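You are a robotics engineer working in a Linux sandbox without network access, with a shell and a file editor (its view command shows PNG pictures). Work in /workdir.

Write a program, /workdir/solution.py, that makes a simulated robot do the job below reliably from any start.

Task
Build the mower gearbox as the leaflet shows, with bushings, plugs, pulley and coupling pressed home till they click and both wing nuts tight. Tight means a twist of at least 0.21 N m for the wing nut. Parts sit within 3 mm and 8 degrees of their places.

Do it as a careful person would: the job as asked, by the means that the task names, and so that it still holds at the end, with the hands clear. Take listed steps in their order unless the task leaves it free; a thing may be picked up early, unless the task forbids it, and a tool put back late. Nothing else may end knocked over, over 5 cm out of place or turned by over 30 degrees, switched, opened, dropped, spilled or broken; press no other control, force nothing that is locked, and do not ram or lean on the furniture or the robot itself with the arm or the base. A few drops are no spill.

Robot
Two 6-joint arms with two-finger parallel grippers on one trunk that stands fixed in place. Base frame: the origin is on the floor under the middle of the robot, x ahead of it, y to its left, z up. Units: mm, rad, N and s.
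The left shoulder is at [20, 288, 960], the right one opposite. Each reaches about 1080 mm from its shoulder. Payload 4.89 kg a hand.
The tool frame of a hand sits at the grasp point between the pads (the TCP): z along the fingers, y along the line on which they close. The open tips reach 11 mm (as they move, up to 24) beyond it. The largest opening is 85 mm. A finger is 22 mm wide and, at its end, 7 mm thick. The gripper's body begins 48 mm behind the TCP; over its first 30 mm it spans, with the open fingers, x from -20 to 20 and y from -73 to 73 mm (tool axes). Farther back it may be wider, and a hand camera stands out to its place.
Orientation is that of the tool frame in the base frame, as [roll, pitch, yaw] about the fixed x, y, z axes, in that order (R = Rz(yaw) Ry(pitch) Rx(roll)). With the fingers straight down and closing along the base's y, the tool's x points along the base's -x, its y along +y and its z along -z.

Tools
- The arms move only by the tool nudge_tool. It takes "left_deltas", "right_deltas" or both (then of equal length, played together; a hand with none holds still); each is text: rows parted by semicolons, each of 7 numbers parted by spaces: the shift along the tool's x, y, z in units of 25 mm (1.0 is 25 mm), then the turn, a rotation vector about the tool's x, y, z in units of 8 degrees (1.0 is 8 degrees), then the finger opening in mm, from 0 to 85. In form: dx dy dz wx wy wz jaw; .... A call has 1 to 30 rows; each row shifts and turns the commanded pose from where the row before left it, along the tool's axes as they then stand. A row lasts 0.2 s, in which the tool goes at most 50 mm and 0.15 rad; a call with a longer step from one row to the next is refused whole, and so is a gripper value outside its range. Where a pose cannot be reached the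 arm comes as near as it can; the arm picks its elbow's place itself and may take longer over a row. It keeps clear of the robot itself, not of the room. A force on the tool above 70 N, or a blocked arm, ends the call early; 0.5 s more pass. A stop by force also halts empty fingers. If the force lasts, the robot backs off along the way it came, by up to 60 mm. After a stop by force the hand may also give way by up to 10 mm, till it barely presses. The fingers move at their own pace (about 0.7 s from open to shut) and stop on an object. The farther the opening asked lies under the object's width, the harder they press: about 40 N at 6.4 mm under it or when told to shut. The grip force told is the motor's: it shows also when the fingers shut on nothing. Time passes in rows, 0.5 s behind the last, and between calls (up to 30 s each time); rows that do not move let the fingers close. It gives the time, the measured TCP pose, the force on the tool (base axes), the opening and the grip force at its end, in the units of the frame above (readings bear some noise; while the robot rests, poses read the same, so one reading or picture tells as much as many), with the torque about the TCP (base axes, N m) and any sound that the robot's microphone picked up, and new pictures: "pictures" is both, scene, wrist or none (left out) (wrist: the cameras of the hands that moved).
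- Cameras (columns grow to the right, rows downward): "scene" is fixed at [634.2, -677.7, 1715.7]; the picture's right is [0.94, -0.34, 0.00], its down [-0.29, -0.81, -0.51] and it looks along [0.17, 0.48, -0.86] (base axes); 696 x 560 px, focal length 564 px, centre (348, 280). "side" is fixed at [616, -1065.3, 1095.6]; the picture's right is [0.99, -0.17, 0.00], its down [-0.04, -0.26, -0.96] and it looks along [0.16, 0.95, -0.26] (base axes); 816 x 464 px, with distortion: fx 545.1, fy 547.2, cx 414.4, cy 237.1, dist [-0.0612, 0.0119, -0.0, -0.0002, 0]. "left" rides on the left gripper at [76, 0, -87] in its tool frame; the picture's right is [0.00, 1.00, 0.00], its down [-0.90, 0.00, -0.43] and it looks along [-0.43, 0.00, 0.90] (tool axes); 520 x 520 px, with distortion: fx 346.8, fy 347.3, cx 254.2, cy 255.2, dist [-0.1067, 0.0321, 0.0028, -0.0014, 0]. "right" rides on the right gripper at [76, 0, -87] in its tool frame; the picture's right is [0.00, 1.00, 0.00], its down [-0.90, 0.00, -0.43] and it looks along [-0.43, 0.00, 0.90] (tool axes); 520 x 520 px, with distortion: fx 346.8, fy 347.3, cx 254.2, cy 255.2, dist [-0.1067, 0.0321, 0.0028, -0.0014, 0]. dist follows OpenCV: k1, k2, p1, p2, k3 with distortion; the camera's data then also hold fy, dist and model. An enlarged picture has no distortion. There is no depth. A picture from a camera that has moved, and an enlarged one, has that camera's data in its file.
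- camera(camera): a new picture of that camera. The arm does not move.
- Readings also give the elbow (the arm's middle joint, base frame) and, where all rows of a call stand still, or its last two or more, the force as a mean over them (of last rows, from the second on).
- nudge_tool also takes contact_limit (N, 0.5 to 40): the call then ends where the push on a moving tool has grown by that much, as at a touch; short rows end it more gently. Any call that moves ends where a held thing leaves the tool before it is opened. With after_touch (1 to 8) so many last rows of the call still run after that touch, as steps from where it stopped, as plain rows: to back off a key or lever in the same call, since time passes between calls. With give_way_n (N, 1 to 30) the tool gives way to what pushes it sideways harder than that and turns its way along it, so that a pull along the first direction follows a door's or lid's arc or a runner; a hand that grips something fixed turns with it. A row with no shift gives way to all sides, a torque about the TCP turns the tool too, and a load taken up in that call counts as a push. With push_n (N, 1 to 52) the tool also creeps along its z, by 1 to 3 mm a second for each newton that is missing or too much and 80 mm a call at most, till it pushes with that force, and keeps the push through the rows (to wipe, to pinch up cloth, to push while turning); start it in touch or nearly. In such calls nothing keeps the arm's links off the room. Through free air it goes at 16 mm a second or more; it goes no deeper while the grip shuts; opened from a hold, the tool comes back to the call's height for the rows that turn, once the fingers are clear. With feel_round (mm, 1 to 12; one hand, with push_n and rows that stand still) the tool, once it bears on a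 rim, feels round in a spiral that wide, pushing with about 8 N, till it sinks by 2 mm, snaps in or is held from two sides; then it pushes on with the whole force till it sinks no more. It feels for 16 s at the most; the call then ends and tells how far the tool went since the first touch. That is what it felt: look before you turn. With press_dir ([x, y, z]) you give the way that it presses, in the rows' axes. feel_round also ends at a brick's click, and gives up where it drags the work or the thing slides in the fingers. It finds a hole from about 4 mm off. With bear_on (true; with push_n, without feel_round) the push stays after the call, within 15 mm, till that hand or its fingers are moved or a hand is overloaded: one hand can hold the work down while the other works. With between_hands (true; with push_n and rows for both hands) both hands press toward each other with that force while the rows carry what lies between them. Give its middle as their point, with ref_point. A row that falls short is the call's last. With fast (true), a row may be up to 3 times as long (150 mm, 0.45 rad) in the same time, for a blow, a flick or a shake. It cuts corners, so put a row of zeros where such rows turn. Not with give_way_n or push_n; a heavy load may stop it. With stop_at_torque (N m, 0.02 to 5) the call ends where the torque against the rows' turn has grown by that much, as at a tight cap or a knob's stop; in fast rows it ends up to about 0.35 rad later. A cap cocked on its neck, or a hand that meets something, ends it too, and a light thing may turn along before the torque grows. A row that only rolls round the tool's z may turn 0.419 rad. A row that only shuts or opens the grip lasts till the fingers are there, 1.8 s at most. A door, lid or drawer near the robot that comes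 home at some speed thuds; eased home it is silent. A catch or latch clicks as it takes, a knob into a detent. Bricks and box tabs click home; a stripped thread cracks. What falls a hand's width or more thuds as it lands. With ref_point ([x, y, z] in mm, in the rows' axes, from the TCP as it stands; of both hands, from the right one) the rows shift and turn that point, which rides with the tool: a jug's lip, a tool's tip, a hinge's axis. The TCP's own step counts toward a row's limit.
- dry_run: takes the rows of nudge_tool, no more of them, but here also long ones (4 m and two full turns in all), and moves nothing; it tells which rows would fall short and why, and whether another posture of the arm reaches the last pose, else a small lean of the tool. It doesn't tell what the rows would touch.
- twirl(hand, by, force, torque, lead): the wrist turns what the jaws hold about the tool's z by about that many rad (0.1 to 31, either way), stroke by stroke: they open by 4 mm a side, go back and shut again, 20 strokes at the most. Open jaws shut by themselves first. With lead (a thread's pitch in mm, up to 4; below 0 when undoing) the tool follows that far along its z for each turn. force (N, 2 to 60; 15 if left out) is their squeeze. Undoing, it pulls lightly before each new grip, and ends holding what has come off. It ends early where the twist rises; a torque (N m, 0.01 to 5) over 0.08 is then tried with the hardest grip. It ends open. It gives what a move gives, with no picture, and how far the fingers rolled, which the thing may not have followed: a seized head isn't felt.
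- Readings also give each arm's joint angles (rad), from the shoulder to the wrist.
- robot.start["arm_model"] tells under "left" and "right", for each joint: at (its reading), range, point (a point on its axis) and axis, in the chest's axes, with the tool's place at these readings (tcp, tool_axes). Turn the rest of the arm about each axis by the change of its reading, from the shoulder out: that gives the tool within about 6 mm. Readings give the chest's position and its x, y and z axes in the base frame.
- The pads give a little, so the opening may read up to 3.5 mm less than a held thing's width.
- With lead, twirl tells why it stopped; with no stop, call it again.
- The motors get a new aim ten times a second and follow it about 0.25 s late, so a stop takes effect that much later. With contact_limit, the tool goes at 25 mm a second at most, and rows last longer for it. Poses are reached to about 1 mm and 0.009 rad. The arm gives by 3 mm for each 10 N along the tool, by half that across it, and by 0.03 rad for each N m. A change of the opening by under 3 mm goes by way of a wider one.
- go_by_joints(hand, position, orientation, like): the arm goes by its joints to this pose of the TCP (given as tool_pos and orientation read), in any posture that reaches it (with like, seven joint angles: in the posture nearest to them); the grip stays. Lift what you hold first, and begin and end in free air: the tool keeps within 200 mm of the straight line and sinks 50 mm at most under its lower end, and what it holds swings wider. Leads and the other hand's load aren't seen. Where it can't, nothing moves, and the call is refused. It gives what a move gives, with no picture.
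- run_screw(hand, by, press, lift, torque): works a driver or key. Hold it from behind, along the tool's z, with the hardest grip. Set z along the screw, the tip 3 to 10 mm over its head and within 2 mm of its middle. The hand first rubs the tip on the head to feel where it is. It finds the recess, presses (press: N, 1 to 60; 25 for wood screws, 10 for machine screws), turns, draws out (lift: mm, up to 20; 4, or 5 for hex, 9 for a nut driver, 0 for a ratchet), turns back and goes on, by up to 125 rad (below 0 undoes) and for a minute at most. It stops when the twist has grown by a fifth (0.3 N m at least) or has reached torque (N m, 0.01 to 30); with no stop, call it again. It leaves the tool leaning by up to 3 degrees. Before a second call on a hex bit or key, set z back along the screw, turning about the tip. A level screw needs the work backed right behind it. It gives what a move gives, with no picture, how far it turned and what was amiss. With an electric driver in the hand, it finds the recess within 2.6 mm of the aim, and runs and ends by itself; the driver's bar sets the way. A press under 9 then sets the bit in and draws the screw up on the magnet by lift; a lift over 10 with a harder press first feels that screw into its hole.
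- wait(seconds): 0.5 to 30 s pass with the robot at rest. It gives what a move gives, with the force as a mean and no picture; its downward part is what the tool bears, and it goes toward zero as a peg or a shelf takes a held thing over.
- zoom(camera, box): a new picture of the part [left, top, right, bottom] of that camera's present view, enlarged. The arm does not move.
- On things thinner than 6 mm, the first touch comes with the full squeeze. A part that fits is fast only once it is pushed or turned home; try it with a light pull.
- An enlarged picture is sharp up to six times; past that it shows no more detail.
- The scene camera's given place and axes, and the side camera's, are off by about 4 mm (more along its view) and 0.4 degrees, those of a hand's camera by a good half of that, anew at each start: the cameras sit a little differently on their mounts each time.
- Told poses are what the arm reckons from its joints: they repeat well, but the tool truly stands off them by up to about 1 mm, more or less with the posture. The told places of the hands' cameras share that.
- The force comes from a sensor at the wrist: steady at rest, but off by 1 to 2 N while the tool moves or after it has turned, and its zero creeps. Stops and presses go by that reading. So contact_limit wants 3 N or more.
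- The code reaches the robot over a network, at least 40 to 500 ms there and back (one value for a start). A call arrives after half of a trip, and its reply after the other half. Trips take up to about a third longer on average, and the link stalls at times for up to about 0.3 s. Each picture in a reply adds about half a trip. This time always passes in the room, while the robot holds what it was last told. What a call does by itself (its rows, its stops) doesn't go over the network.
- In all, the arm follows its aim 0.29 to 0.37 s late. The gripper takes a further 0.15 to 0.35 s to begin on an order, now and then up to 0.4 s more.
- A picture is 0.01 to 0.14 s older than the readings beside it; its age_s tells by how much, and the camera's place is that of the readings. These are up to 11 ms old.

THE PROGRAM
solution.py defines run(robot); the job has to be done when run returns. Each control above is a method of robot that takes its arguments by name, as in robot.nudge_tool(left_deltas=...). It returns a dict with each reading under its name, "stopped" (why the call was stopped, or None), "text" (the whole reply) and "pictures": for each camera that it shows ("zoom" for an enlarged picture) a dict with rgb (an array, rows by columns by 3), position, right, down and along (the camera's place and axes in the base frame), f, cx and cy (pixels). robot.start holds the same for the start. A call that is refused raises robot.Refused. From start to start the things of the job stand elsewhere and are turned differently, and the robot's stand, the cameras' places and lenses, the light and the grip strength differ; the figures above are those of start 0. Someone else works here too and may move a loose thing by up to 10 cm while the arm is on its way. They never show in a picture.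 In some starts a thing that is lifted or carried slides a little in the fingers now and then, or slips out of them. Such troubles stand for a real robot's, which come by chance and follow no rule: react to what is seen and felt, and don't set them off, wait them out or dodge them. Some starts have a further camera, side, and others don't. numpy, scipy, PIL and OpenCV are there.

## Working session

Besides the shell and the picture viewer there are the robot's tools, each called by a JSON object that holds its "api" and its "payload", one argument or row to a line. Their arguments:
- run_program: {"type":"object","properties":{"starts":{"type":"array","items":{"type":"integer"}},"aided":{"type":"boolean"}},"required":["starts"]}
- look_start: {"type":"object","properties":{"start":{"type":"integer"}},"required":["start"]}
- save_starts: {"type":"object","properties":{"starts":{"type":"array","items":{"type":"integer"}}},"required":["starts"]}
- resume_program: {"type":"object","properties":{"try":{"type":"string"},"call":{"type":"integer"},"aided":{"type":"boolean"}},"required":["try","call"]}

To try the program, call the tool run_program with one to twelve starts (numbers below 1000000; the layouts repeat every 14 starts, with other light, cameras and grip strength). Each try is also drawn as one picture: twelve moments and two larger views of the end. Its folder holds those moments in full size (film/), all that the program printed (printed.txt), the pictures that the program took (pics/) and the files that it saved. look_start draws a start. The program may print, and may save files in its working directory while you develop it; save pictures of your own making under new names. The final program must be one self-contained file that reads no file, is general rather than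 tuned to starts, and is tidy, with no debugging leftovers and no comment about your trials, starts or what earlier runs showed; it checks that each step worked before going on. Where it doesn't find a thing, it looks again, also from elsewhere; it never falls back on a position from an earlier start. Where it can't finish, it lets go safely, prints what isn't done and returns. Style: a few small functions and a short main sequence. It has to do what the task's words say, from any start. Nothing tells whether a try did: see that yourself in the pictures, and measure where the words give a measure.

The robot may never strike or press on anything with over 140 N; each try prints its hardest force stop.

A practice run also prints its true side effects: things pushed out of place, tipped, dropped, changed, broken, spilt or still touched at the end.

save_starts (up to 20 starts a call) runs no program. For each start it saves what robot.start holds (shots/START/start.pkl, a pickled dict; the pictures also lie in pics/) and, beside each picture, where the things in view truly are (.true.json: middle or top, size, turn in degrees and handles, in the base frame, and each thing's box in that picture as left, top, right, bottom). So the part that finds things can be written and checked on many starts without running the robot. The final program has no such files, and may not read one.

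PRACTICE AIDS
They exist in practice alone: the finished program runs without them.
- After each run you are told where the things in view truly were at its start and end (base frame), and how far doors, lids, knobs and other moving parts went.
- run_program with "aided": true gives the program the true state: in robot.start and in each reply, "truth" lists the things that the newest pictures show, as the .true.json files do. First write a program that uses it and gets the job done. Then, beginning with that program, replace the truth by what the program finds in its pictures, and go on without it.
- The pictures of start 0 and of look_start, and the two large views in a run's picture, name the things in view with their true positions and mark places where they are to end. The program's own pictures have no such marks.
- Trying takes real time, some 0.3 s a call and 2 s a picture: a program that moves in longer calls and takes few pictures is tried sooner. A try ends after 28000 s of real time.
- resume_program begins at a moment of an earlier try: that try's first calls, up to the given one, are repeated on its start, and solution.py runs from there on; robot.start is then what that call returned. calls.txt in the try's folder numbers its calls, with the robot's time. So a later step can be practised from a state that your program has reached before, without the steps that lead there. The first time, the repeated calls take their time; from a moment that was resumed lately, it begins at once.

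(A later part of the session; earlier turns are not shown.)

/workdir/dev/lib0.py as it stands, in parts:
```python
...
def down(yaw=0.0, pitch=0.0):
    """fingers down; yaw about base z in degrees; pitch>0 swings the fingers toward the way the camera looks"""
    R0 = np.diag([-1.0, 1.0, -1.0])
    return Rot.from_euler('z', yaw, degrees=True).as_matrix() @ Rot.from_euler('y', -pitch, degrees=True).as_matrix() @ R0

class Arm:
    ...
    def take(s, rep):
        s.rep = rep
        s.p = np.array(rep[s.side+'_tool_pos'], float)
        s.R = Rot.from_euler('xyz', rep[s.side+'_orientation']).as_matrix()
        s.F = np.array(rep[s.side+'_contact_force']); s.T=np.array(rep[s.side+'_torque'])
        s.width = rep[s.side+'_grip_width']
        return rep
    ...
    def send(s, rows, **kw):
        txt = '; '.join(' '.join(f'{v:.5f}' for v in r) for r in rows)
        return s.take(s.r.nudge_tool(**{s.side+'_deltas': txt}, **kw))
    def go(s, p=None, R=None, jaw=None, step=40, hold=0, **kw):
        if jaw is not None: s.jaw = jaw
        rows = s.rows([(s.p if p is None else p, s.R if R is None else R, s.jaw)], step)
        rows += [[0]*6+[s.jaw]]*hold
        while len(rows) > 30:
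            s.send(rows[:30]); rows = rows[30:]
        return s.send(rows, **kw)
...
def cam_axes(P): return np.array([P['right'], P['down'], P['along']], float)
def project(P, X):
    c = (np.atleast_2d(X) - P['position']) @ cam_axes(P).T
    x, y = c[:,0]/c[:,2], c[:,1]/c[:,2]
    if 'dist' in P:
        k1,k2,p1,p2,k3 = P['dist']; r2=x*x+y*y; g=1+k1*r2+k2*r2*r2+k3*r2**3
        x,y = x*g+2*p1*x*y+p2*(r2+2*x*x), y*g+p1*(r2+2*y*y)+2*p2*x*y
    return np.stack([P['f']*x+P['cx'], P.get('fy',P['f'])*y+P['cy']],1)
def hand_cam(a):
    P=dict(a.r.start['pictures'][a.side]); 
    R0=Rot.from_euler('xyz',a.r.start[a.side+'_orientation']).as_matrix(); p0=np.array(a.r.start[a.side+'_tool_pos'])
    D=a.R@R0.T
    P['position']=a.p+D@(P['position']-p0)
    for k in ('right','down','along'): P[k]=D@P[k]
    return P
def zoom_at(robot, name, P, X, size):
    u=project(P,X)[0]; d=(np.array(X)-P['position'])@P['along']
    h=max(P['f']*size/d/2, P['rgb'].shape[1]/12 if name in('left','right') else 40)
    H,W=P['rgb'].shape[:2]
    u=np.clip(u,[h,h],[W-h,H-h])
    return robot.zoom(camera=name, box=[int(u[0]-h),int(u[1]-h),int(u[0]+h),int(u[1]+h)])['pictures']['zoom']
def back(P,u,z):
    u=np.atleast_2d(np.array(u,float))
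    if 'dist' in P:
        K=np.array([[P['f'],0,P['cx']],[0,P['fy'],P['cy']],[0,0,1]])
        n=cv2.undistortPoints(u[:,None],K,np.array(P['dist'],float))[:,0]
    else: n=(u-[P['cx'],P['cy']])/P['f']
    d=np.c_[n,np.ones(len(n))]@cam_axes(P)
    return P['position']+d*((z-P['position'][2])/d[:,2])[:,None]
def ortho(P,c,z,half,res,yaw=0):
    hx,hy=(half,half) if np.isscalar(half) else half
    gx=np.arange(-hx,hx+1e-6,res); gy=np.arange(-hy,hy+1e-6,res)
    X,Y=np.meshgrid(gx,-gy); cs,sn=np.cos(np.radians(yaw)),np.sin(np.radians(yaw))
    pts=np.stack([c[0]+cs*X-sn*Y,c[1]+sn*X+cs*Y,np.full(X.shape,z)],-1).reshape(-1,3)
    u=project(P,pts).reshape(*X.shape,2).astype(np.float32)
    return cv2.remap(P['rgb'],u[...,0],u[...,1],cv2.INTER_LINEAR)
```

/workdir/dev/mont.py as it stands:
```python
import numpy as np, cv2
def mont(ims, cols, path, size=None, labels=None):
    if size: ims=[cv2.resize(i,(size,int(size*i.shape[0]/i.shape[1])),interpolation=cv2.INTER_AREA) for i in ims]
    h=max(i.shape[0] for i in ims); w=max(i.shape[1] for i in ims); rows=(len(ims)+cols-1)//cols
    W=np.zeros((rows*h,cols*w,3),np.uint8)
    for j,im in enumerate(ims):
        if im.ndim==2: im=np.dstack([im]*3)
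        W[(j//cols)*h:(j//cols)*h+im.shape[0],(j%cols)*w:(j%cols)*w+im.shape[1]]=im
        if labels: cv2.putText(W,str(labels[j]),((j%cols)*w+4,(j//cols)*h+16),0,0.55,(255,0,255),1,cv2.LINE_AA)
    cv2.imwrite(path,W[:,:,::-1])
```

View /tmp/a.png

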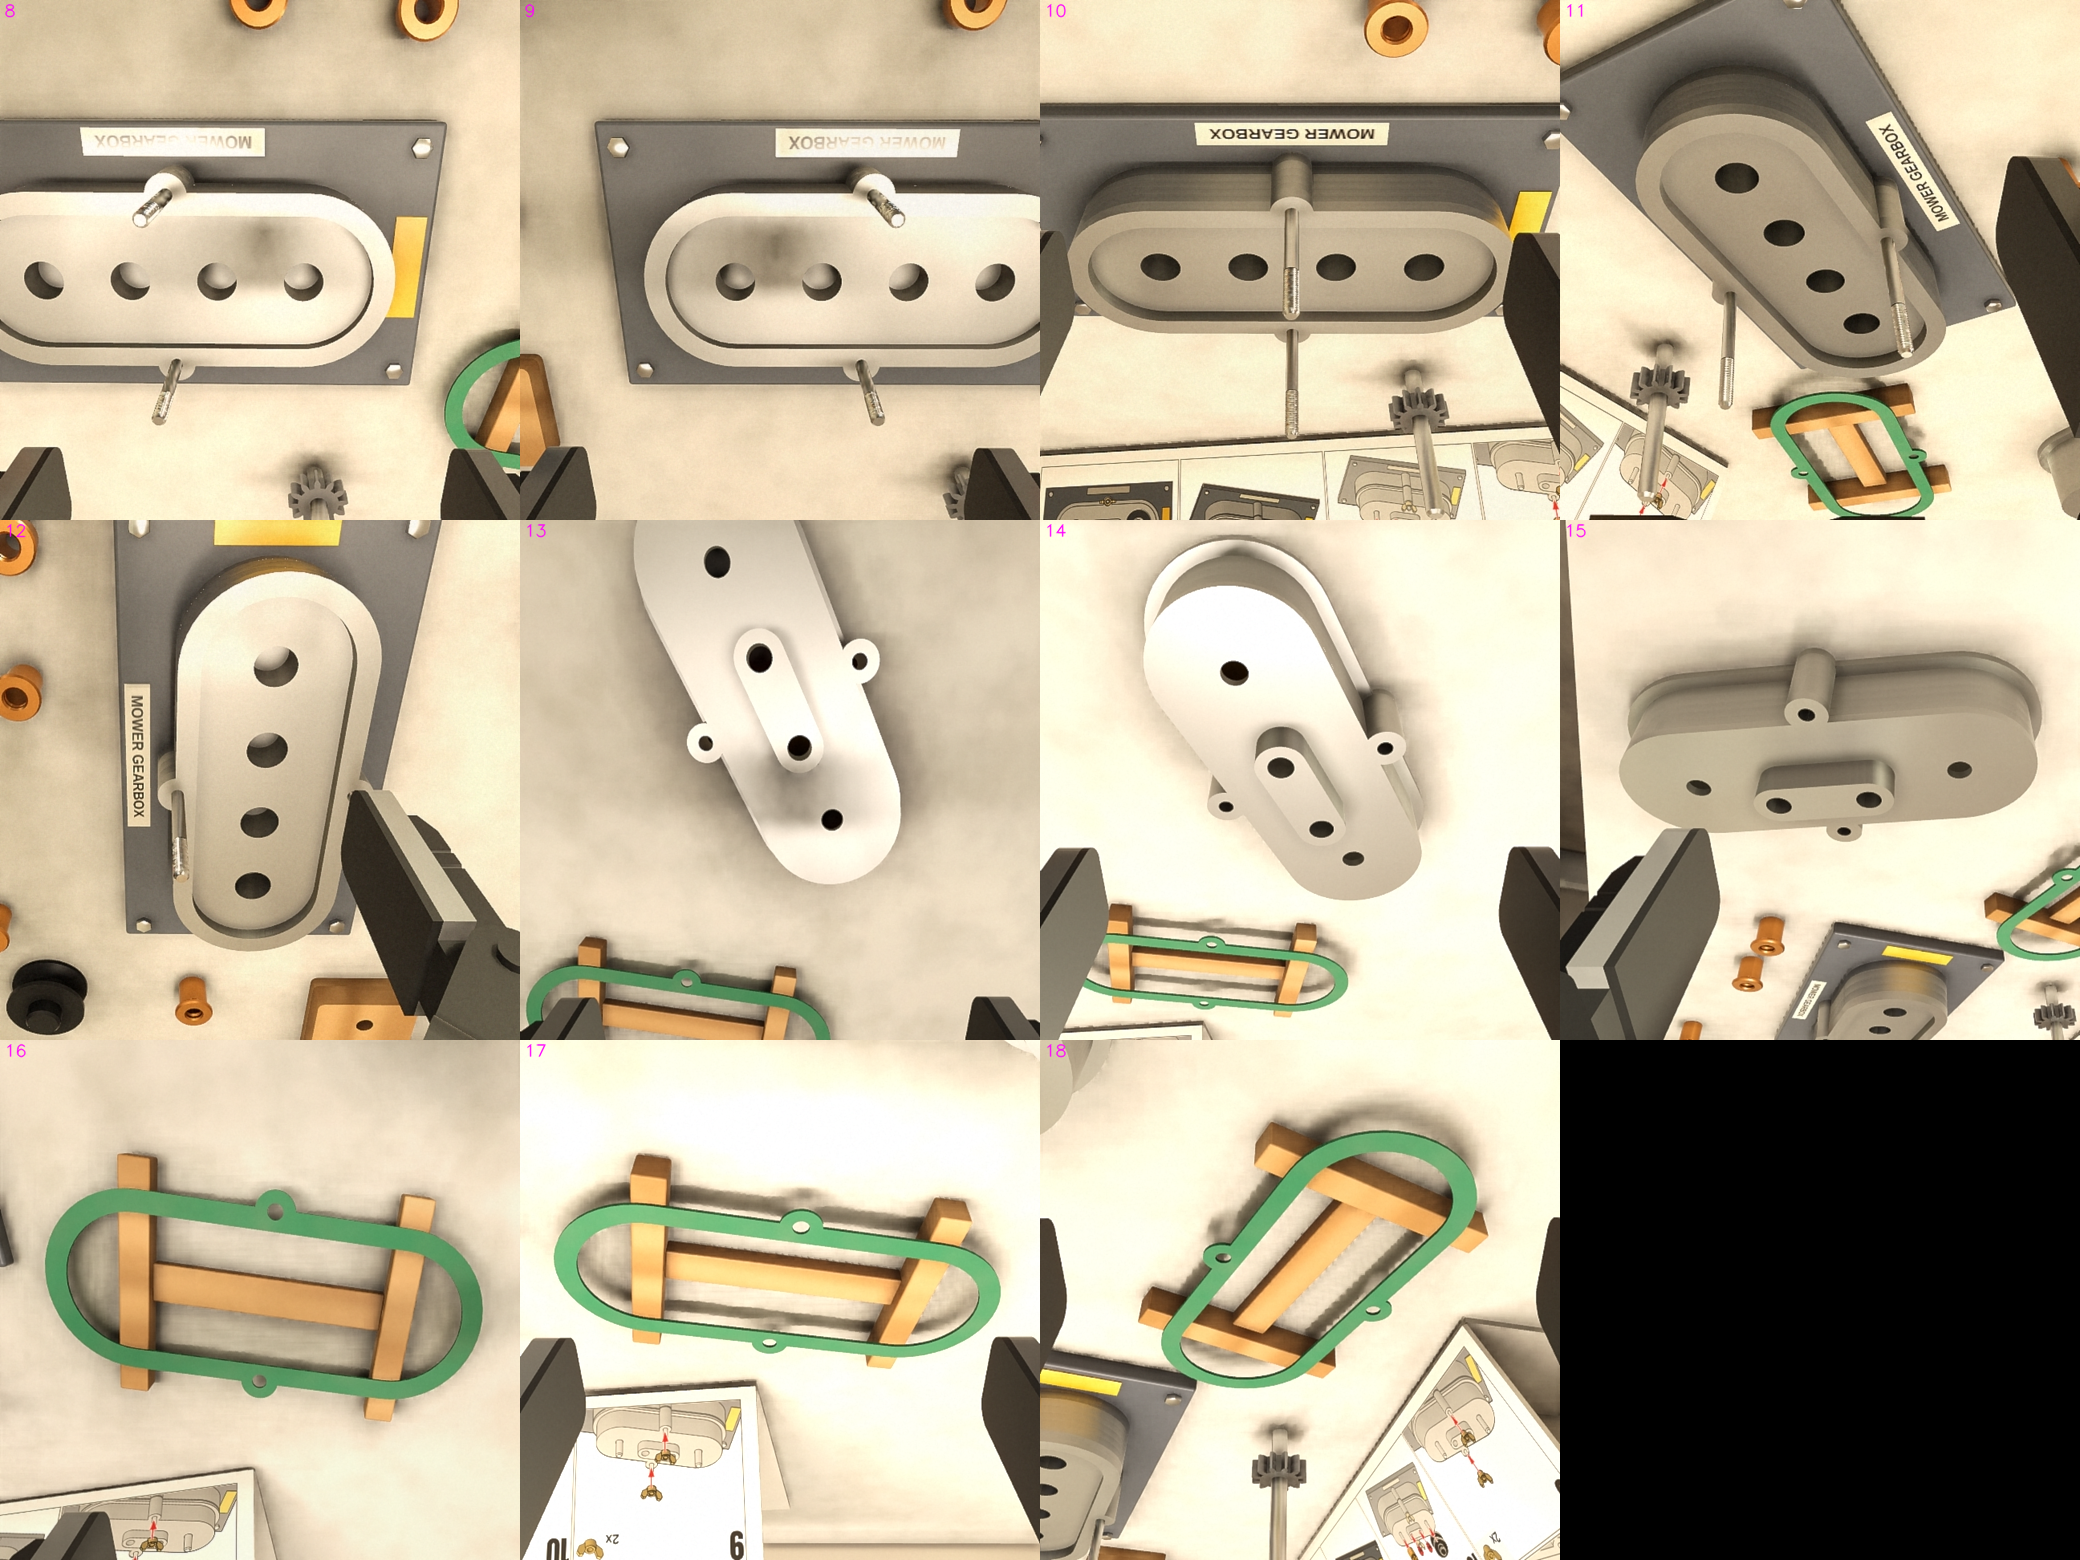

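```bash
cd /workdir/dev
cat > meas.py <<'EOF'
from lib0 import *
from scipy.optimize import least_squares
from scipy.ndimage import map_coordinates
def feat(P,s=1.0):
    return cv2.GaussianBlur(np.sqrt(P['rgb'].astype(np.float32)/255),(0,0),s)
def snap(im,u,n,reach):
    t=np.arange(-reach-1,reach+1.01,0.5)
    pts=(u[:,None]+t[None,:,None]*n[:,None]).astype(np.float32)
    v=cv2.remap(im,pts[...,0],pts[...,1],cv2.INTER_CUBIC,borderMode=cv2.BORDER_REPLICATE)
    g=np.linalg.norm(v[:,2:]-v[:,:-2],axis=2); t=t[1:-1]
    k=np.clip(g[:,1:-1].argmax(1)+1,1,len(t)-2); i=np.arange(len(u))
    a,b,c=g[i,k-1],g[i,k],g[i,k+1]
    ok=(b>=a)&(b>=c)&(b>0.008)&(u>3).all(1)&(u<516).all(1)
    d=t[k]+0.25*(a-c)/np.minimum(a-2*b+c,-1e-9)
    return u+d[:,None]*n,ok
def circ(c,r,z,n=90):
    a=np.arange(n)*2*np.pi/n
    return np.c_[c[0]+r*np.cos(a),c[1]+r*np.sin(a),np.full(n,z)], np.c_[-np.sin(a),np.cos(a),0*a]
def normals(P,X,T):
    u=project(P,X); d=project(P,X+0.01*T)-u; d/=np.linalg.norm(d,axis=1)[:,None]
    return u,np.c_[d[:,1],-d[:,0]]
def fixcam(d,e):
    P=dict(d['P']); R=d['R']
    P['position']=P['position']+R@e[:3]
    D=R@Rot.from_rotvec(e[3:]/100).as_matrix()@R.T
    for k in ('right','down','along'): P[k]=D@P[k]
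    return P
EOF
python3 - <<'EOF'
from meas import *; from mont import mont
D=pickle.load(open('../runs/006_start0/cal.pkl','rb'))
# told camera in tool frame
for d in D[:3]+D[13:15]: print(d['R'].T@(d['P']['position']-d['p']), d['R'].T@d['P']['along'], d['P']['f'],d['P']['cx'],d['P']['cy'])
ims=[]
for d in D[:8]:
    ims.append(ortho(d['P'],(683,-218),761,20,0.125))
mont(ims,4,'/tmp/a.png')
EOF
```

```text
[ 76.07  -0.77 -87.05] [-0.43  0.    0.9 ] 2088.4 267.0 297.9
[ 76.     0.6  -86.91] [-0.43  0.    0.9 ] 2064.4 252.0 300.5
[ 75.38   0.31 -87.2 ] [-0.43  0.    0.9 ] 2066.5 242.7 312.2
[ 75.77  -0.78 -86.85] [-0.43  0.    0.9 ] 510.6 261.6 409.4
[ 75.93  -0.61 -86.84] [-0.43  0.    0.9 ] 561.2 259.5 253.0
```

View /tmp/a.png

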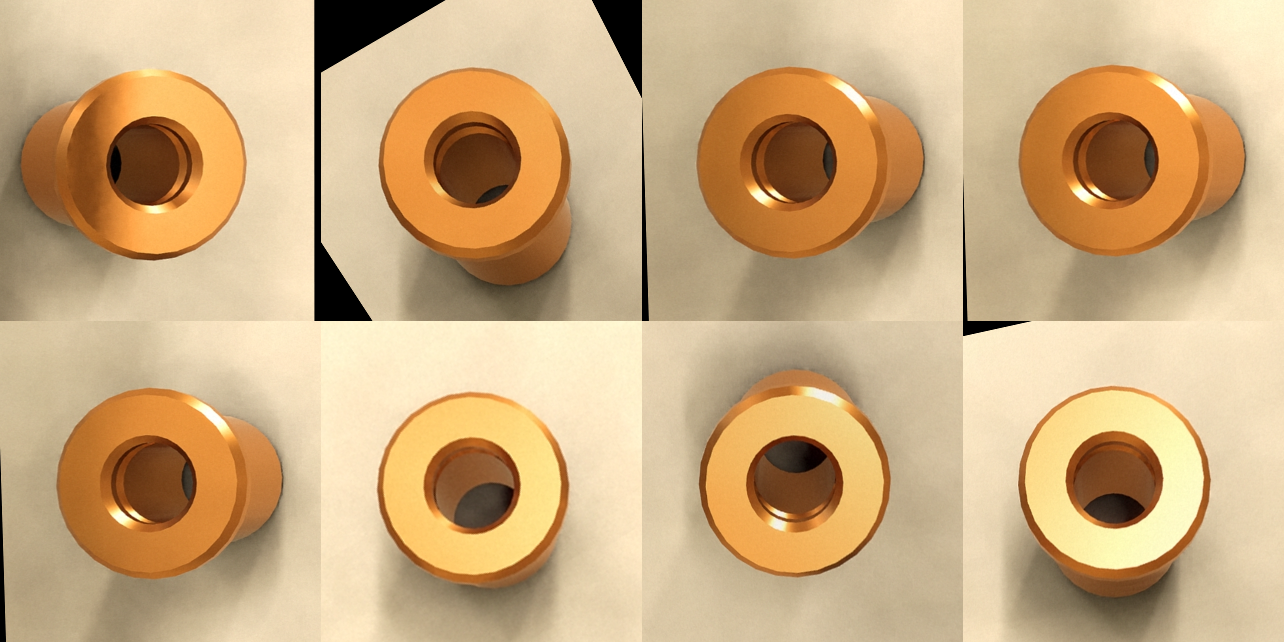

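```bash
cd /workdir/dev; python3 - <<'EOF'
from meas import *; from mont import mont
np.set_printoptions(precision=3)
D=pickle.load(open('../runs/006_start0/cal.pkl','rb'))
an=np.arcsin(0.43)
C0=np.array([[0,1,0],[-np.cos(an),0,-np.sin(an)],[-np.sin(an),0,np.cos(an)]]).T
for d in D:
    C=cam_axes(d['P']).T
    Rc=C@C0.T
    print(d['n'],d['p'],'off base',d['P']['position']-d['p']-d['R']@[76,0,-87],'via cam rot',d['P']['position']-d['p']-Rc@[76,0,-87],'rot mrad',1000*Rot.from_matrix(Rc@d['R'].T).as_rotvec())
print(D[0]['P']['along'].tolist())
for i in range(14):
    s=pickle.load(open(f'../shots/{i}/start.pkl','rb'))
    for h in('left','right'):
        P=s['pictures'][h]; R=Rot.from_euler('xyz',s[h+'_orientation']).as_matrix(); p=np.array(s[h+'_tool_pos']); Rc=cam_axes(P).T@C0.T
        print(i,h,P['position']-p-R@[76,0,-87],1000*Rot.from_matrix(Rc@R.T).as_rotvec(), 'model',np.array(s['arm_model'][h]['tcp'])+s['chest position']-p, 1000*Rot.from_matrix(np.array(s['arm_model'][h]['tool_axes']).T@R.T).as_rotvec())
EOF
```

```text
bush [ 682.5 -217.4  830.1] off base [-0.074 -0.766  0.048] via cam rot [ 0.003 -0.591  0.116] rot mrad [ 1.1   -0.895  1.085]
bush [ 683.5 -218.3  830.4] off base [-0.516 -0.303 -0.098] via cam rot [-0.569 -0.219 -0.01 ] rot mrad [ 0.756  0.916 -0.493]
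bush [ 682.8 -216.3  830.4] off base [-0.609 -0.329  0.205] via cam rot [-0.562 -0.423  0.167] rot mrad [-0.017 -0.522  1.196]
bush [ 682.9 -216.1  831.5] off base [-0.709 -0.329  0.105] via cam rot [-0.635 -0.354  0.049] rot mrad [ 0.435 -0.807  0.869]
bush [ 682.3 -215.   831.6] off base [-0.609 -0.429  0.005] via cam rot [-0.546 -0.431 -0.051] rot mrad [ 0.625 -0.759  0.725]
bush [ 682.1 -217.   949.8] off base [ 0.137 -0.041 -0.006] via cam rot [-0.033 -0.054  0.051] rot mrad [0.527 0.626 1.758]
bush [ 760.7 -149.7  880.6] off base [-0.013 -0.44  -0.03 ] via cam rot [ 0.03  -0.424  0.008] rot mrad [ 0.231 -0.485 -0.032]
bush [ 759.3 -290.1  880.3] off base [-0.139 -0.661  0.029] via cam rot [-0.026 -0.589  0.136] rot mrad [-0.496 -1.346  1.548]
base [829.6 -59.8 930.3] off base [ 0.161 -0.652  0.03 ] via cam rot [ 0.227 -0.486  0.087] rot mrad [ 0.787 -0.76   1.213]
base [ 830.3 -139.8  930.1] off base [ 0.325 -0.393 -0.15 ] via cam rot [ 0.384 -0.38  -0.101] rot mrad [-0.    -0.676  0.147]
base [ 700.2 -100.1  899.3] off base [ 0.101 -0.443 -0.069] via cam rot [ 0.037 -0.307 -0.156] rot mrad [0.599 0.948 1.043]
base [ 759.6 -259.7  900.3] off base [-0.021 -0.42  -0.349] via cam rot [-0.055 -0.331 -0.27 ] rot mrad [ 0.77  -0.419  0.753]
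base [780.  -29.6 899. ] off base [ 0.203 -0.807  0.235] via cam rot [ 0.2   -0.757  0.196] rot mrad [0.547 0.09  0.032]
cover [780.1 214.2 947.8] off base [ 0.226 -0.782 -0.152] via cam rot [ 0.15  -0.531 -0.223] rot mrad [1.242 0.893 1.873]
cover [640.3 213.2 900.7] off base [ 0.112 -0.613 -0.138] via cam rot [ 0.041 -0.573 -0.249] rot mrad [ 0.952  1.138 -0.234]
cover [720.  330.6 900.4] off base [-0.207 -0.55   0.034] via cam rot [-0.153 -0.498 -0.028] rot mrad [0.247 0.982 1.161]
gasket [923.  174.1 946.8] off base [-0.617 -0.681  0.442] via cam rot [-0.586 -0.583  0.47 ] rot mrad [ 0.375 -0.423  0.888]
gasket [819.8 145.1 871.4] off base [-0.231 -0.877  0.134] via cam rot [-0.271 -0.807  0.058] rot mrad [0.374 0.743 0.525]
gasket [859.6 300.4 879.5] off base [-0.2   -0.823  0.146] via cam rot [-0.172 -0.739  0.037] rot mrad [0.782 1.102 1.071]
[0.429, 0.0009, -0.9033]
0 left [-0.2   -0.669 -0.2  ] [ 0.659 -0.013  1.392] model [0.  0.  0.2] [0.107 0.1   0.693]
0 right [ 0.126 -0.466  0.048] [ 1.057 -1.432  1.275] model [ 0.1 -0.1  0.1] [ 1.007 -1.1    0.206]
1 left [ 0.7   -0.769 -0.4  ] [-0.928 -0.192  0.983] model [ 0.1  0.4 -0.3] [-0.593  0.001  0.693]
1 right [ 0.1   -0.466  0.1  ] [-0.295  0.345  0.932] model [ 0.3  0.3 -0.1] [0.307 0.5   0.607]
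2 left [ 0.774  0.492 -0.148] [-0.988 -1.1   -1.089] model [ 0.  -0.1  0. ] [ 0.093  0.3   -0.606]
2 right [0.8  0.19 0.1 ] [-1.093 -1.087  0.599] model [ 0. -0.  0.] [-0.207  0.2    0.593]
3 left [-0.1   -0.497  0.4  ] [1.33  1.105 1.293] model [0.1 0.  0.1] [0.493 0.5   0.493]
3 right [ 0.074 -0.083 -0.048] [-0.011  1.45   1.315] model [ 0.3  0.1 -0.1] [-0.292  0.101  0.691]
4 left [-0.7    0.427 -0.1  ] [-1.162  0.882  0.501] model [-0.1  0.4 -0.1] [0.393 0.5   0.993]
4 right [-0.126  0.506 -0.148] [-2.905  0.78   0.589] model [ 0.1  0.3 -0.2] [-1.393  0.6    0.991]
5 left [0.074 0.497 0.052] [-1.888  1.316 -0.203] model [0.1 0.3 0. ] [-1.294 -0.001  0.305]
5 right [0.3   0.514 0.   ] [-0.401  0.345 -0.035] model [0.3 0.6 0. ] [ 0.192 -0.7    0.193]
6 left [ 0.9    0.297 -0.3  ] [ 0.661  0.435 -0.532] model [0.  0.4 0. ] [-0.593 -0.2   -0.693]
6 right [ 0.6   -0.173  0.   ] [1.812 0.657 0.873] model [0.1 0.4 0. ] [0.493 0.299 0.893]
7 left [-0.54  -0.813  0.029] [ 1.775 -1.447  0.22 ] model [-0.2  0.3  0. ] [0.397 0.097 0.496]
7 right [-0.7   -0.369  0.   ] [ 0.887 -2.115  0.82 ] model [-0.1  0.2  0. ] [-0.493 -0.699  0.892]
8 left [-0.5   -0.097 -0.3  ] [-0.102 -1.221 -0.298] model [0.  0.1 0. ] [ 0.093 -0.4    0.193]
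8 right [-0.2    0.017  0.   ] [ 1.059 -1.668 -0.282] model [-0.1  0.   0. ] [ 1.393 -0.7    0.208]
9 left [-0.7   -0.466  0.1  ] [-0.361 -2.024  1.713] model [-0.2  0.   0.2] [ 0.207 -0.2    1.007]
9 right [-0.2   -0.279 -0.1  ] [-0.703 -1.444  1.116] model [-0.1  0.   0. ] [-0.393  0.1    0.407]
10 left [-0.1  -0.98 -0.2 ] [-0.194 -0.997 -0.438] model [-0.1 -0.2  0. ] [ 0.007 -0.2    0.293]
10 right [-0.3   -0.518  0.   ] [-0.588 -1.22  -0.033] model [-0.2 -0.1  0. ] [-0.307 -0.299  0.408]
11 left [-0.4    0.431  0.1  ] [0.652 1.643 0.445] model [-0.2  0.3  0.1] [-0.292  0.401  0.493]
11 right [-0.126  0.414 -0.048] [0.223 1.317 0.901] model [0.1 0.3 0. ] [-0.807 -0.199  0.891]
12 left [ 1.2    0.273 -0.1  ] [-1.14   0.88   0.163] model [ 0.  -0.2  0.1] [-1.293  0.499 -0.693]
12 right [ 0.4   -0.196 -0.2  ] [-0.122 -0.326  0.522] model [-0.1 -0.2 -0.1] [-0.207 -0.5   -0.293]
13 left [ 1.074 -0.27  -0.148] [ 1.    -0.384  0.276] model [ 0.  -0.1  0. ] [-0.408  0.4    0.708]
13 right [ 0.8   -0.166 -0.1  ] [ 1.012 -0.864 -0.451] model [ 0.2 -0.1  0. ] [-0.193 -0.3    0.207]
```

```bash
cd /workdir/dev && cat > e4.py <<'EOF'
def run(robot):
    a = Arm(robot,'right'); b=Arm(robot,'left')
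    D=[]
    X=(716,-61,755)
    a.go([716,-61,1000],down(0)); a.go([716,-61,800],down(0),hold=1)
    cum=np.zeros(6)
    def st(d,n=1,pic=True,tag=''):
        d=np.array(d,float); cum[:]+=d
        a.send([[*(d[:3]/25/n),*(d[3:]/8/n),85]]*n)
        P=zoom_at(robot,'right',hand_cam(a),X,35) if pic else None
        D.append(dict(cum=cum.copy(),P=P,p=a.p.copy(),R=a.R.copy(),tag=tag))
    st([0]*6)
    for k in range(5): st([0.3,0,0,0,0,0])
    for k in range(5): st([-0.3,0,0,0,0,0])
    for k in range(4): st([0,0.3,0,0,0,0])
    for k in range(4): st([0,-0.3,0,0,0,0])
    for k in range(3):
        st([0,0,-30,0,0,0],pic=False); st([0,0,30,0,0,0],n=1+4*k)
    for d in ([20,0,0],[-20,0,0],[0,20,0],[0,-20,0]):
        st([*d,0,0,0],pic=False); st([*(-np.array(d)),0,0,0])
    a.take(robot.wait(seconds=2)); D.append(dict(cum=cum.copy(),P=zoom_at(robot,'right',hand_cam(a),X,35),p=a.p.copy(),R=a.R.copy(),tag='wait'))
    pickle.dump(D,open('acc.pkl','wb'))
EOF
cat lib0.py e4.py > ../solution.py
```

```text
(no output)
```

{"api": "run_program", "payload": {
  "starts": [0]
}}

```text
start 0: the program ran to its end; ended at 46 s after 63 calls; force stops 0; side effects: none; picture: runs/007_start0/film.png
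truly, at the start (base frame, mm): pinion shaft middle [965.0, -25.0, 782.0], turned -145.0 degrees; output gear shaft middle [958.0, -370.0, 782.0], turned 139.0 degrees; axle pin middle [915.0, -431.0, 779.0], turned -90.0 degrees; double gear middle [779.0, -401.0, 750.0], turned 22.0 degrees; spacer ring middle [639.0, -19.0, 745.0], turned -112.0 degrees; axle pin middle [915.0, -475.0, 779.0], turned -90.0 degrees; double gear middle [800.0, -530.0, 750.0], turned 114.0 degrees; spacer ring middle [736.0, -462.0, 745.0], turned -97.0 degrees; fiber gasket middle [918.0, 145.0, 755.0], turned -100.0 degrees; gearbox cover middle [715.0, 213.0, 764.0], turned -154.0 degrees; flanged bushing middle [716.0, -61.0, 750.0], turned 95.0 degrees; flanged bushing middle [683.0, -218.0, 750.0], turned -75.0 degrees; flanged bushing middle [804.0, -283.0, 750.0], turned -81.0 degrees; flanged bushing middle [720.0, 7.0, 750.0], turned 40.0 degrees; wing nut middle [1021.0, -455.0, 749.0], turned 49.0 degrees; grease plug middle [656.0, -66.0, 747.0], turned -103.0 degrees
truly, at the end (base frame, mm): pinion shaft middle [965.0, -25.0, 782.0], turned -145.0 degrees; output gear shaft middle [958.0, -370.0, 782.0], turned 139.0 degrees; axle pin middle [915.0, -431.0, 779.0], turned -90.0 degrees; double gear middle [779.0, -401.0, 750.0], turned 22.0 degrees; spacer ring middle [639.0, -19.0, 745.0], turned -112.0 degrees; axle pin middle [915.0, -475.0, 779.0], turned -90.0 degrees; double gear middle [800.0, -530.0, 750.0], turned 114.0 degrees; spacer ring middle [736.0, -462.0, 745.0], turned -97.0 degrees; fiber gasket middle [918.0, 145.0, 755.0], turned -100.0 degrees; gearbox cover middle [715.0, 213.0, 764.0], turned -154.0 degrees; flanged bushing middle [716.0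, -61.0, 750.0], turned 95.0 degrees; flanged bushing middle [683.0, -218.0, 750.0], turned -75.0 degrees; flanged bushing middle [804.0, -283.0, 750.0], turned -81.0 degrees; flanged bushing middle [720.0, 7.0, 750.0], turned 40.0 degrees; wing nut middle [1021.0, -455.0, 749.0], turned 49.0 degrees; grease plug middle [656.0, -66.0, 747.0], turned -103.0 degrees
```

```bash
cd /workdir/dev; python3 - <<'EOF'
from meas import *
np.set_printoptions(precision=2,sign=' ',floatmode='fixed')
D=[d for d in pickle.load(open('../runs/007_start0/acc.pkl','rb')) if d['P']]
an=np.arcsin(0.43)
C0=np.array([[0,1,0],[-np.cos(an),0,-np.sin(an)],[-np.sin(an),0,np.cos(an)]]).T
# track with homography-free approach: template shift of flange top in ortho image
ref=None
for d in D:
    P=d['P']; 
    Q=dict(P); Q['position']=d['p']+d['R']@[76,0,-87]; C=d['R']@C0; Q['right'],Q['down'],Q['along']=C.T
    o=[]
    for K in (P,Q):
        im=cv2.cvtColor(ortho(K,(716,-61),760.5,13,0.05),cv2.COLOR_RGB2HSV)[...,1].astype(np.float32)
        im=cv2.GaussianBlur(im,(0,0),2)
        if ref is None: ref=im
        W=np.eye(2,3,dtype=np.float32); _,W=cv2.findTransformECC(ref,im,W,cv2.MOTION_TRANSLATION); o.append(W[:,2]*0.05*[1,-1])
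    Rc=cam_axes(P).T@C0.T
    print(d['cum'][:2]*[-1,1],'tool',d['p']-D[0]['p'],'rot',1000*Rot.from_matrix(d['R']@down().T).as_rotvec(),'camTCP',P['position']-Rc@[76,0,-87]-D[0]['p'],'crot',1000*Rot.from_matrix(Rc@down().T).as_rotvec(),'byCam',o[0],'byTool',o[1])
EOF
```

```text
[-0.00  0.00] tool [ 0.00  0.00  0.00] rot [ 3.59 -5.00 -0.40] camTCP [ 0.17 -0.02  0.31] crot [ 4.04 -5.43  0.34] byCam [ 0.00  0.00] byTool [-0.39  0.01]
[-0.30  0.00] tool [ 0.00  0.00  0.00] rot [ 3.59 -5.00 -0.40] camTCP [ 0.17 -0.02  0.21] crot [ 4.04 -5.43  0.34] byCam [-0.02 -0.00] byTool [-0.35  0.01]
[-0.60  0.00] tool [-0.90 -0.50  0.40] rot [ 3.59 -5.00 -0.40] camTCP [-0.54 -0.49  0.11] crot [ 4.11 -5.34  0.67] byCam [ 0.04 -0.05] byTool [-0.15 -0.08]
[-0.90  0.00] tool [-0.90 -0.40  0.10] rot [ 3.59 -5.00 -0.40] camTCP [-0.56 -0.40 -0.01] crot [ 4.00 -5.11  0.69] byCam [ 0.01 -0.04] byTool [-0.27 -0.05]
[-1.20  0.00] tool [-0.90 -0.40  0.20] rot [ 3.59 -5.00 -0.40] camTCP [-0.55 -0.39 -0.01] crot [ 4.04 -5.20  0.71] byCam [ 0.03 -0.03] byTool [-0.20 -0.05]
[-1.50  0.00] tool [-1.60  0.30  0.10] rot [ 3.59 -5.00 -0.40] camTCP [-1.63 -0.18 -0.09] crot [ 4.16 -5.43  0.64] byCam [-0.24 -0.22] byTool [-0.11  0.26]
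[-1.20  0.00] tool [-1.60  0.30  0.10] rot [ 3.59 -5.00 -0.40] camTCP [-1.63 -0.19 -0.09] crot [ 4.11 -5.43  0.62] byCam [-0.23 -0.19] byTool [-0.10  0.29]
[-0.90  0.00] tool [-0.80  0.10  0.10] rot [ 3.59 -5.00 -0.40] camTCP [-0.87 -0.64 -0.01] crot [ 3.80 -5.02  0.44] byCam [-0.31 -0.25] byTool [-0.17  0.48]
[-0.60  0.00] tool [-0.80  0.10  0.10] rot [ 3.59 -5.00 -0.40] camTCP [-0.86 -0.53 -0.01] crot [ 3.83 -5.11  0.50] byCam [-0.33 -0.19] byTool [-0.21  0.44]
[-0.30  0.00] tool [-0.80  0.10  0.10] rot [ 3.59 -5.00 -0.40] camTCP [-0.86 -0.53 -0.01] crot [ 3.83 -5.11  0.50] byCam [-0.30 -0.20] byTool [-0.18  0.43]
[ 0.00  0.00] tool [-0.80  0.10  0.10] rot [ 3.59 -5.00 -0.40] camTCP [-0.86 -0.64 -0.01] crot [ 3.78 -5.11  0.48] byCam [-0.31 -0.27] byTool [-0.19  0.45]
[ 0.00  0.30] tool [-0.80  0.10  0.10] rot [ 3.59 -5.00 -0.40] camTCP [-0.86 -0.53 -0.01] crot [ 3.83 -5.11  0.50] byCam [-0.30 -0.20] byTool [-0.18  0.43]
[ 0.00  0.60] tool [-0.40  0.90  0.20] rot [ 3.59 -5.00 -0.40] camTCP [-0.34  0.65  0.21] crot [ 3.78 -5.34  0.32] byCam [ 0.07  0.03] byTool [-0.01  0.27]
[ 0.00  0.90] tool [-0.40  0.90  0.20] rot [ 3.59 -5.00 -0.40] camTCP [-0.33  0.66  0.21] crot [ 3.83 -5.43  0.29] byCam [ 0.03  0.05] byTool [-0.07  0.29]
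[ 0.00  1.20] tool [-0.40  0.90  0.20] rot [ 3.59 -5.00 -0.40] camTCP [-0.33  0.66  0.21] crot [ 3.83 -5.43  0.29] byCam [ 0.05  0.04] byTool [-0.05  0.29]
[ 0.00  0.90] tool [-0.40  0.90  0.20] rot [ 3.59 -5.00 -0.40] camTCP [-0.33  0.65  0.21] crot [ 3.78 -5.43  0.27] byCam [ 0.02  0.05] byTool [-0.08  0.29]
[ 0.00  0.60] tool [-0.30  0.90  0.20] rot [ 3.59 -5.00 -0.40] camTCP [-0.33  0.65  0.21] crot [ 3.78 -5.43  0.27] byCam [ 0.04  0.05] byTool [ 0.04  0.29]
[ 0.00  0.30] tool [-0.40  0.90  0.20] rot [ 3.59 -5.00 -0.40] camTCP [-0.34  0.65  0.21] crot [ 3.78 -5.34  0.27] byCam [ 0.05  0.04] byTool [-0.04  0.28]
[ 0.00 -0.00] tool [-0.20 -0.10  0.00] rot [ 3.59 -5.00 -0.40] camTCP [-0.24 -0.42  0.21] crot [ 4.09 -5.34  0.29] byCam [-0.28 -0.25] byTool [-0.39  0.06]
[ 0.00 -0.00] tool [-0.20  0.20 -0.20] rot [ 3.59 -5.00 -0.40] camTCP [-0.47 -0.34 -0.21] crot [ 3.88 -5.02  0.29] byCam [-0.36 -0.26] byTool [-0.09  0.27]
[ 0.00 -0.00] tool [-0.60  0.00  0.10] rot [ 3.59 -5.00 -0.40] camTCP [-0.64 -0.32  0.11] crot [ 4.02 -5.34  0.34] byCam [-0.33 -0.22] byTool [-0.31  0.10]
[ 0.00 -0.00] tool [-0.60  0.00  0.20] rot [ 3.59 -5.00 -0.40] camTCP [-0.73 -0.52  0.32] crot [ 4.02 -5.47  0.34] byCam [-0.39 -0.25] byTool [-0.36  0.26]
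[-0.00 -0.00] tool [-0.20 -0.30  0.00] rot [ 3.59 -4.00  0.60] camTCP [-0.43 -0.54  0.24] crot [ 3.88 -4.35  0.24] byCam [-0.19 -0.24] byTool [-0.13  0.00]
[-0.00 -0.00] tool [ 0.00 -0.30  0.40] rot [ 3.59 -7.00  0.61] camTCP [-0.06 -0.61  0.38] crot [ 4.18 -6.23  0.31] byCam [-0.29 -0.20] byTool [-0.18  0.09]
[-0.00  0.00] tool [-0.60  0.30  0.20] rot [ 5.59 -5.00  0.61] camTCP [-0.58 -0.28  0.35] crot [ 4.42 -5.96  0.53] byCam [-0.08 -0.35] byTool [-0.24  0.28]
[-0.00  0.00] tool [ 0.20 -0.40  0.10] rot [ 3.59 -5.00  0.60] camTCP [-0.14 -0.80  0.20] crot [ 3.12 -5.29  0.44] byCam [-0.27 -0.19] byTool [-0.01  0.22]
[-0.00  0.00] tool [-0.60  0.00  0.30] rot [ 3.59 -5.00  0.60] camTCP [-0.42 -0.43  0.32] crot [ 3.71 -5.52  0.63] byCam [-0.08 -0.38] byTool [-0.30  0.04]
```

```bash
cd /workdir/dev
python3 - <<'EOF'
from meas import *; from mont import mont
D=pickle.load(open('../runs/006_start0/cal.pkl','rb'))
def stad(c,yaw,L,r,z,n=160):
    X,T=circ((0,0),r,z,n//2); X[:,0]+=np.where(np.cos(np.arange(n//2)*4*np.pi/n)>0,L,-L)
    s=np.linspace(-L,L,n//4)
    X=np.r_[X,np.c_[s,0*s+r,0*s+z],np.c_[s,0*s-r,0*s+z]]; T=np.r_[T,np.tile([1.,0,0],(2*len(s),1))]
    R=Rot.from_euler('z',yaw,degrees=True).as_matrix()
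    return X@R.T+[c[0],c[1],0],T@R.T
def at(c,yaw,u,v=0):
    a=np.radians(yaw); return (c[0]+u*np.cos(a)-v*np.sin(a),c[1]+u*np.sin(a)+v*np.cos(a))
def solve(views,model,x0,names,reaches=(8,5,3,2,2),he0=np.zeros(6),prior=1):
    x=np.r_[he0,x0]; ims=[feat(d['P']) for d in views]
    for reach in reaches:
        obs=[]
        for d,im in zip(views,ims):
            P=fixcam(d,x[:6]); X,T=model(x[6:],d); u,n=normals(P,X,T); q,ok=snap(im,u,n,reach*d.get('k',1)); obs.append((q,n,ok))
        def res(x):
            return np.concatenate([((project(fixcam(d,x[:6]),model(x[6:],d)[0])-q)*n).sum(1)[ok]/d.get('k',1) for d,(q,n,ok) in zip(views,obs)]+[(x[:6]-he0)*prior*[.3,.3,.3,2,2,2]])
        r=least_squares(res,x,loss='cauchy',f_scale=0.3*reach/2); x=r.x
    print('he',x[:6],'med',np.median(abs(r.fun)),{n:round(v,2) for n,v in zip(names.split(),x[6:].tolist())})
    out=[]
    for d in views:
        P=fixcam(d,x[:6]); im=P['rgb'].copy()
        for u in project(P,model(x[6:],d)[0]): cv2.circle(im,(int(u[0]*8),int(u[1]*8)),5,(255,0,0),-1,cv2.LINE_AA,3)
        out.append(im)
    return x,out
def cat(l): return np.vstack([a for a,b in l]),np.vstack([b for a,b in l])
def base(p,d):
    if d['n']=='bush':
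        return cat([circ(p[10:12],p[12],p[13])])
    c,yaw=p[:2],p[2]
    return cat([circ(at(c,yaw,k*p[5]),p[4],p[3],40) for k in (-1.5,-.5,.5,1.5)]+[stad(c,yaw,p[6],p[7],p[9]),stad(c,yaw,p[6],p[8],p[9])])
V=D[8:13]+[dict(d,k=2) for d in D[:8]]
# first guess by triangulation
def tri(obs):
    A=[];b=[]
    for P,u in obs:
        d=back(P,u,0)[0]-P['position']; d/=np.linalg.norm(d); M=np.eye(3)-np.outer(d,d); A.append(M); b.append(M@P['position'])
    return np.linalg.lstsq(np.vstack(A),np.concatenate(b),rcond=None)[0]
g=lambda i,x,y:(D[i]['P'],(x-520*((i-8)%4),y-520*((i-8)//4)))
print('H1',tri([g(8,303,281),g(9,994,282),g(10,1424,267),g(11,1862,323),g(12,276,667)]))
print('H4',tri([g(8,43,279),g(9,735,281),g(10,1160,267),g(11,1736,178),g(12,252,885)]))
print('stud near',tri([g(8,142,219),g(9,897,219),g(10,1292,315),g(11,1907,353),g(12,181,877)]))
print('stud far',tri([g(8,159,419),g(9,879,419),g(10,1292,434),g(11,1726,405)]))
print('stud foot',tri([g(8,167,191),g(9,872,191),g(10,1291,206),g(11,1886,236)]))
print('plate',tri([g(8,446,123),g(11,2015,305)]),tri([g(8,408,383),g(10,1040+520,313)]),tri([g(9,597,123),g(12,127,932)]),tri([g(9,631,382),g(12,354,932)]))
print('cover A',tri([g(13,717,561),g(14,1234,673),g(15,1698,787)]),'B',tri([g(13,832,819),g(14,1353,858),g(15,1959,770)]))
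print('boss',tri([g(13,759,657),g(14,1281,767),g(15,1779,805)]),tri([g(13,799,747),g(14,1321,828),g(15,1868,799)]))
print('ear',tri([g(13,860,660),g(14,1385,748),g(15,1806,714)]),tri([g(13,705,743),g(14,1226,806),g(15,1844,831)]))
print('gask',tri([g(16,275,1211),g(17,801,1226),g(18,1222,1257)]),tri([g(16,259,1381),g(17,769,1342),g(18,1373,1309)]))
src=open('/dev/stdin').read() if 0 else None
import inspect
EOF
```

```text
H1 [829.35 -39.98 773.79]
H4 [ 829.2  -161.55  773.49]
stud near [ 789.5  -100.52  831.5 ]
stud far [ 869.43 -100.55  830.66]
stud foot [ 788.51 -100.56  776.86]
plate [762.22  24.22 748.54] [886.84  31.02 757.65] [ 762.36 -223.54  749.06] [ 898.77 -224.94  746.42]
cover A [657.62 186.8  770.7 ] B [767.95 240.66 770.54]
boss [694.54 204.72 784.52] [731.16 222.53 784.33]
ear [695.06 250.19 770.74] [730.78 177.19 770.17]
gask [875.78 153.04 751.53] [956.23 138.98 750.76]
```

```bash
cd /workdir/dev; cat >> meas.py <<'EOF'
from mont import mont
def stad(c,yaw,L,r,z,n=160):
    X,T=circ((0,0),r,z,n//2); X[:,0]+=np.where(np.cos(np.arange(n//2)*4*np.pi/n)>0,L,-L)
    s=np.linspace(-L,L,n//4)
    X=np.r_[X,np.c_[s,0*s+r,0*s+z],np.c_[s,0*s-r,0*s+z]]; T=np.r_[T,np.tile([1.,0,0],(2*len(s),1))]
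    R=Rot.from_euler('z',yaw,degrees=True).as_matrix()
    return X@R.T+[c[0],c[1],0],T@R.T
def at(c,yaw,u,v=0):
    a=np.radians(yaw); return (c[0]+u*np.cos(a)-v*np.sin(a),c[1]+u*np.sin(a)+v*np.cos(a))
def cat(l): return np.vstack([a for a,b in l]),np.vstack([b for a,b in l])
def solve(views,model,x0,names,reaches=(8,5,3,2,2),he0=np.zeros(6),prior=1):
    x=np.r_[he0,x0]; ims=[feat(d['P']) for d in views]
    for reach in reaches:
        obs=[]
        for d,im in zip(views,ims):
            P=fixcam(d,x[:6]); X,T=model(x[6:],d); u,n=normals(P,X,T); q,ok=snap(im,u,n,reach*d.get('k',1)); obs.append((q,n,ok))
        def res(x):
            return np.concatenate([((project(fixcam(d,x[:6]),model(x[6:],d)[0])-q)*n).sum(1)[ok]/d.get('k',1) for d,(q,n,ok) in zip(views,obs)]+[(x[:6]-he0)*prior*[.3,.3,.3,2,2,2]])
        r=least_squares(res,x,loss='cauchy',f_scale=0.3*reach/2); x=r.x
    print('he',x[:6],'med',round(np.median(abs(r.fun)),2),{n:round(v,2) for n,v in zip(names.split(),x[6:].tolist())})
    out=[]
    for d in views:
        P=fixcam(d,x[:6]); im=P['rgb'].copy()
        for u in project(P,model(x[6:],d)[0]): cv2.circle(im,(int(u[0]*8),int(u[1]*8)),5,(255,0,0),-1,cv2.LINE_AA,3)
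        out.append(im)
    return x,out
def tri(obs):
    A=[];b=[]
    for P,u in obs:
        d=back(P,u,0)[0]-P['position']; d/=np.linalg.norm(d); M=np.eye(3)-np.outer(d,d); A.append(M); b.append(M@P['position'])
    return np.linalg.lstsq(np.vstack(A),np.concatenate(b),rcond=None)[0]
EOF
python3 - <<'EOF'
from meas import *
D=pickle.load(open('../runs/006_start0/cal.pkl','rb'))
def base(p,d):
    if d['n']=='bush':
        return circ(p[10:12],p[12],p[13])
    c,yaw=p[:2],p[2]
    return cat([circ(at(c,yaw,k*p[5]),p[4],p[3],40) for k in (-1.5,-.5,.5,1.5)]+[stad(c,yaw,p[6],p[7],p[9]),stad(c,yaw,p[6],p[8],p[9])])
V=D[8:13]+[dict(d,k=2) for d in D[:8]]
x,o=solve(V,base,[829,-100.7,-90,773.6,9.2,40.5,66,36,28,778,682,-218,11.2,761],'x y yaw zf rh pitch L ro ri zr bx by br bz')
def cov(p,d):
    c,yaw=p[:2],p[2]
    if d['n']=='cover':
        return cat([circ(at(c,yaw,k*p[5]),p[4],p[3],30) for k in (-1,1)]+[circ(at(c,yaw,k*p[8]),p[7],p[6],30) for k in (-1,1)]+[circ(at(c,yaw,0,k*p[9]),p[10],p[3],20) for k in (-1,1)]+[stad(c,yaw,p[11],p[12],p[3]),stad(c,yaw,p[13],p[14],p[6],60)])
    c,yaw=p[15:17],p[17]
    return cat([stad(c,yaw,p[18],p[19],p[21]),stad(c,yaw,p[18],p[20],p[21])]+[circ(at(c,yaw,0,k*p[22]),p[23],p[21],20) for k in (-1,1)])
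x2,o2=solve(D[13:],cov,[712.8,213.7,26,770.6,5.5,61.3,784.4,5,20.3,40.6,3.3,66,33,20,10,916,146,-100,67,36.5,27,751.5,40.7,3.7],'x y yaw zt rh uh zb rb ub ve re L r Lb rbo gx gy gyaw gL gro gri gz gv gr')
mont(o[:5]+o2[:5],5,'/tmp/a.png',size=420)
EOF
```

```text
he [ 0.78  0.7   4.42  0.36 -0.44 -0.07] med 0.17 {'x': 829.52, 'y': -100.7, 'yaw': -90.05, 'zf': 770.64, 'rh': 9.08, 'pitch': 40.42, 'L': 60.56, 'ro': 40.99, 'ri': 31.35, 'zr': 776.57, 'bx': 681.82, 'by': -218.21, 'br': 11.25, 'bz': 758.15}
he [-2.7  -0.29 -1.39  0.18 -0.28  0.4 ] med 0.14 {'x': 714.41, 'y': 212.52, 'yaw': 25.7, 'zt': 774.61, 'rh': 5.42, 'uh': 60.89, 'zb': 788.67, 'rb': 5.43, 'ub': 20.37, 've': 40.11, 're': 3.28, 'L': 60.9, 'r': 35.11, 'Lb': 20.23, 'rbo': 11.07, 'gx': 916.67, 'gy': 144.86, 'gyaw': -100.17, 'gL': 60.85, 'gro': 41.13, 'gri': 31.56, 'gz': 756.16, 'gv': 40.12, 'gr': 3.49}
```

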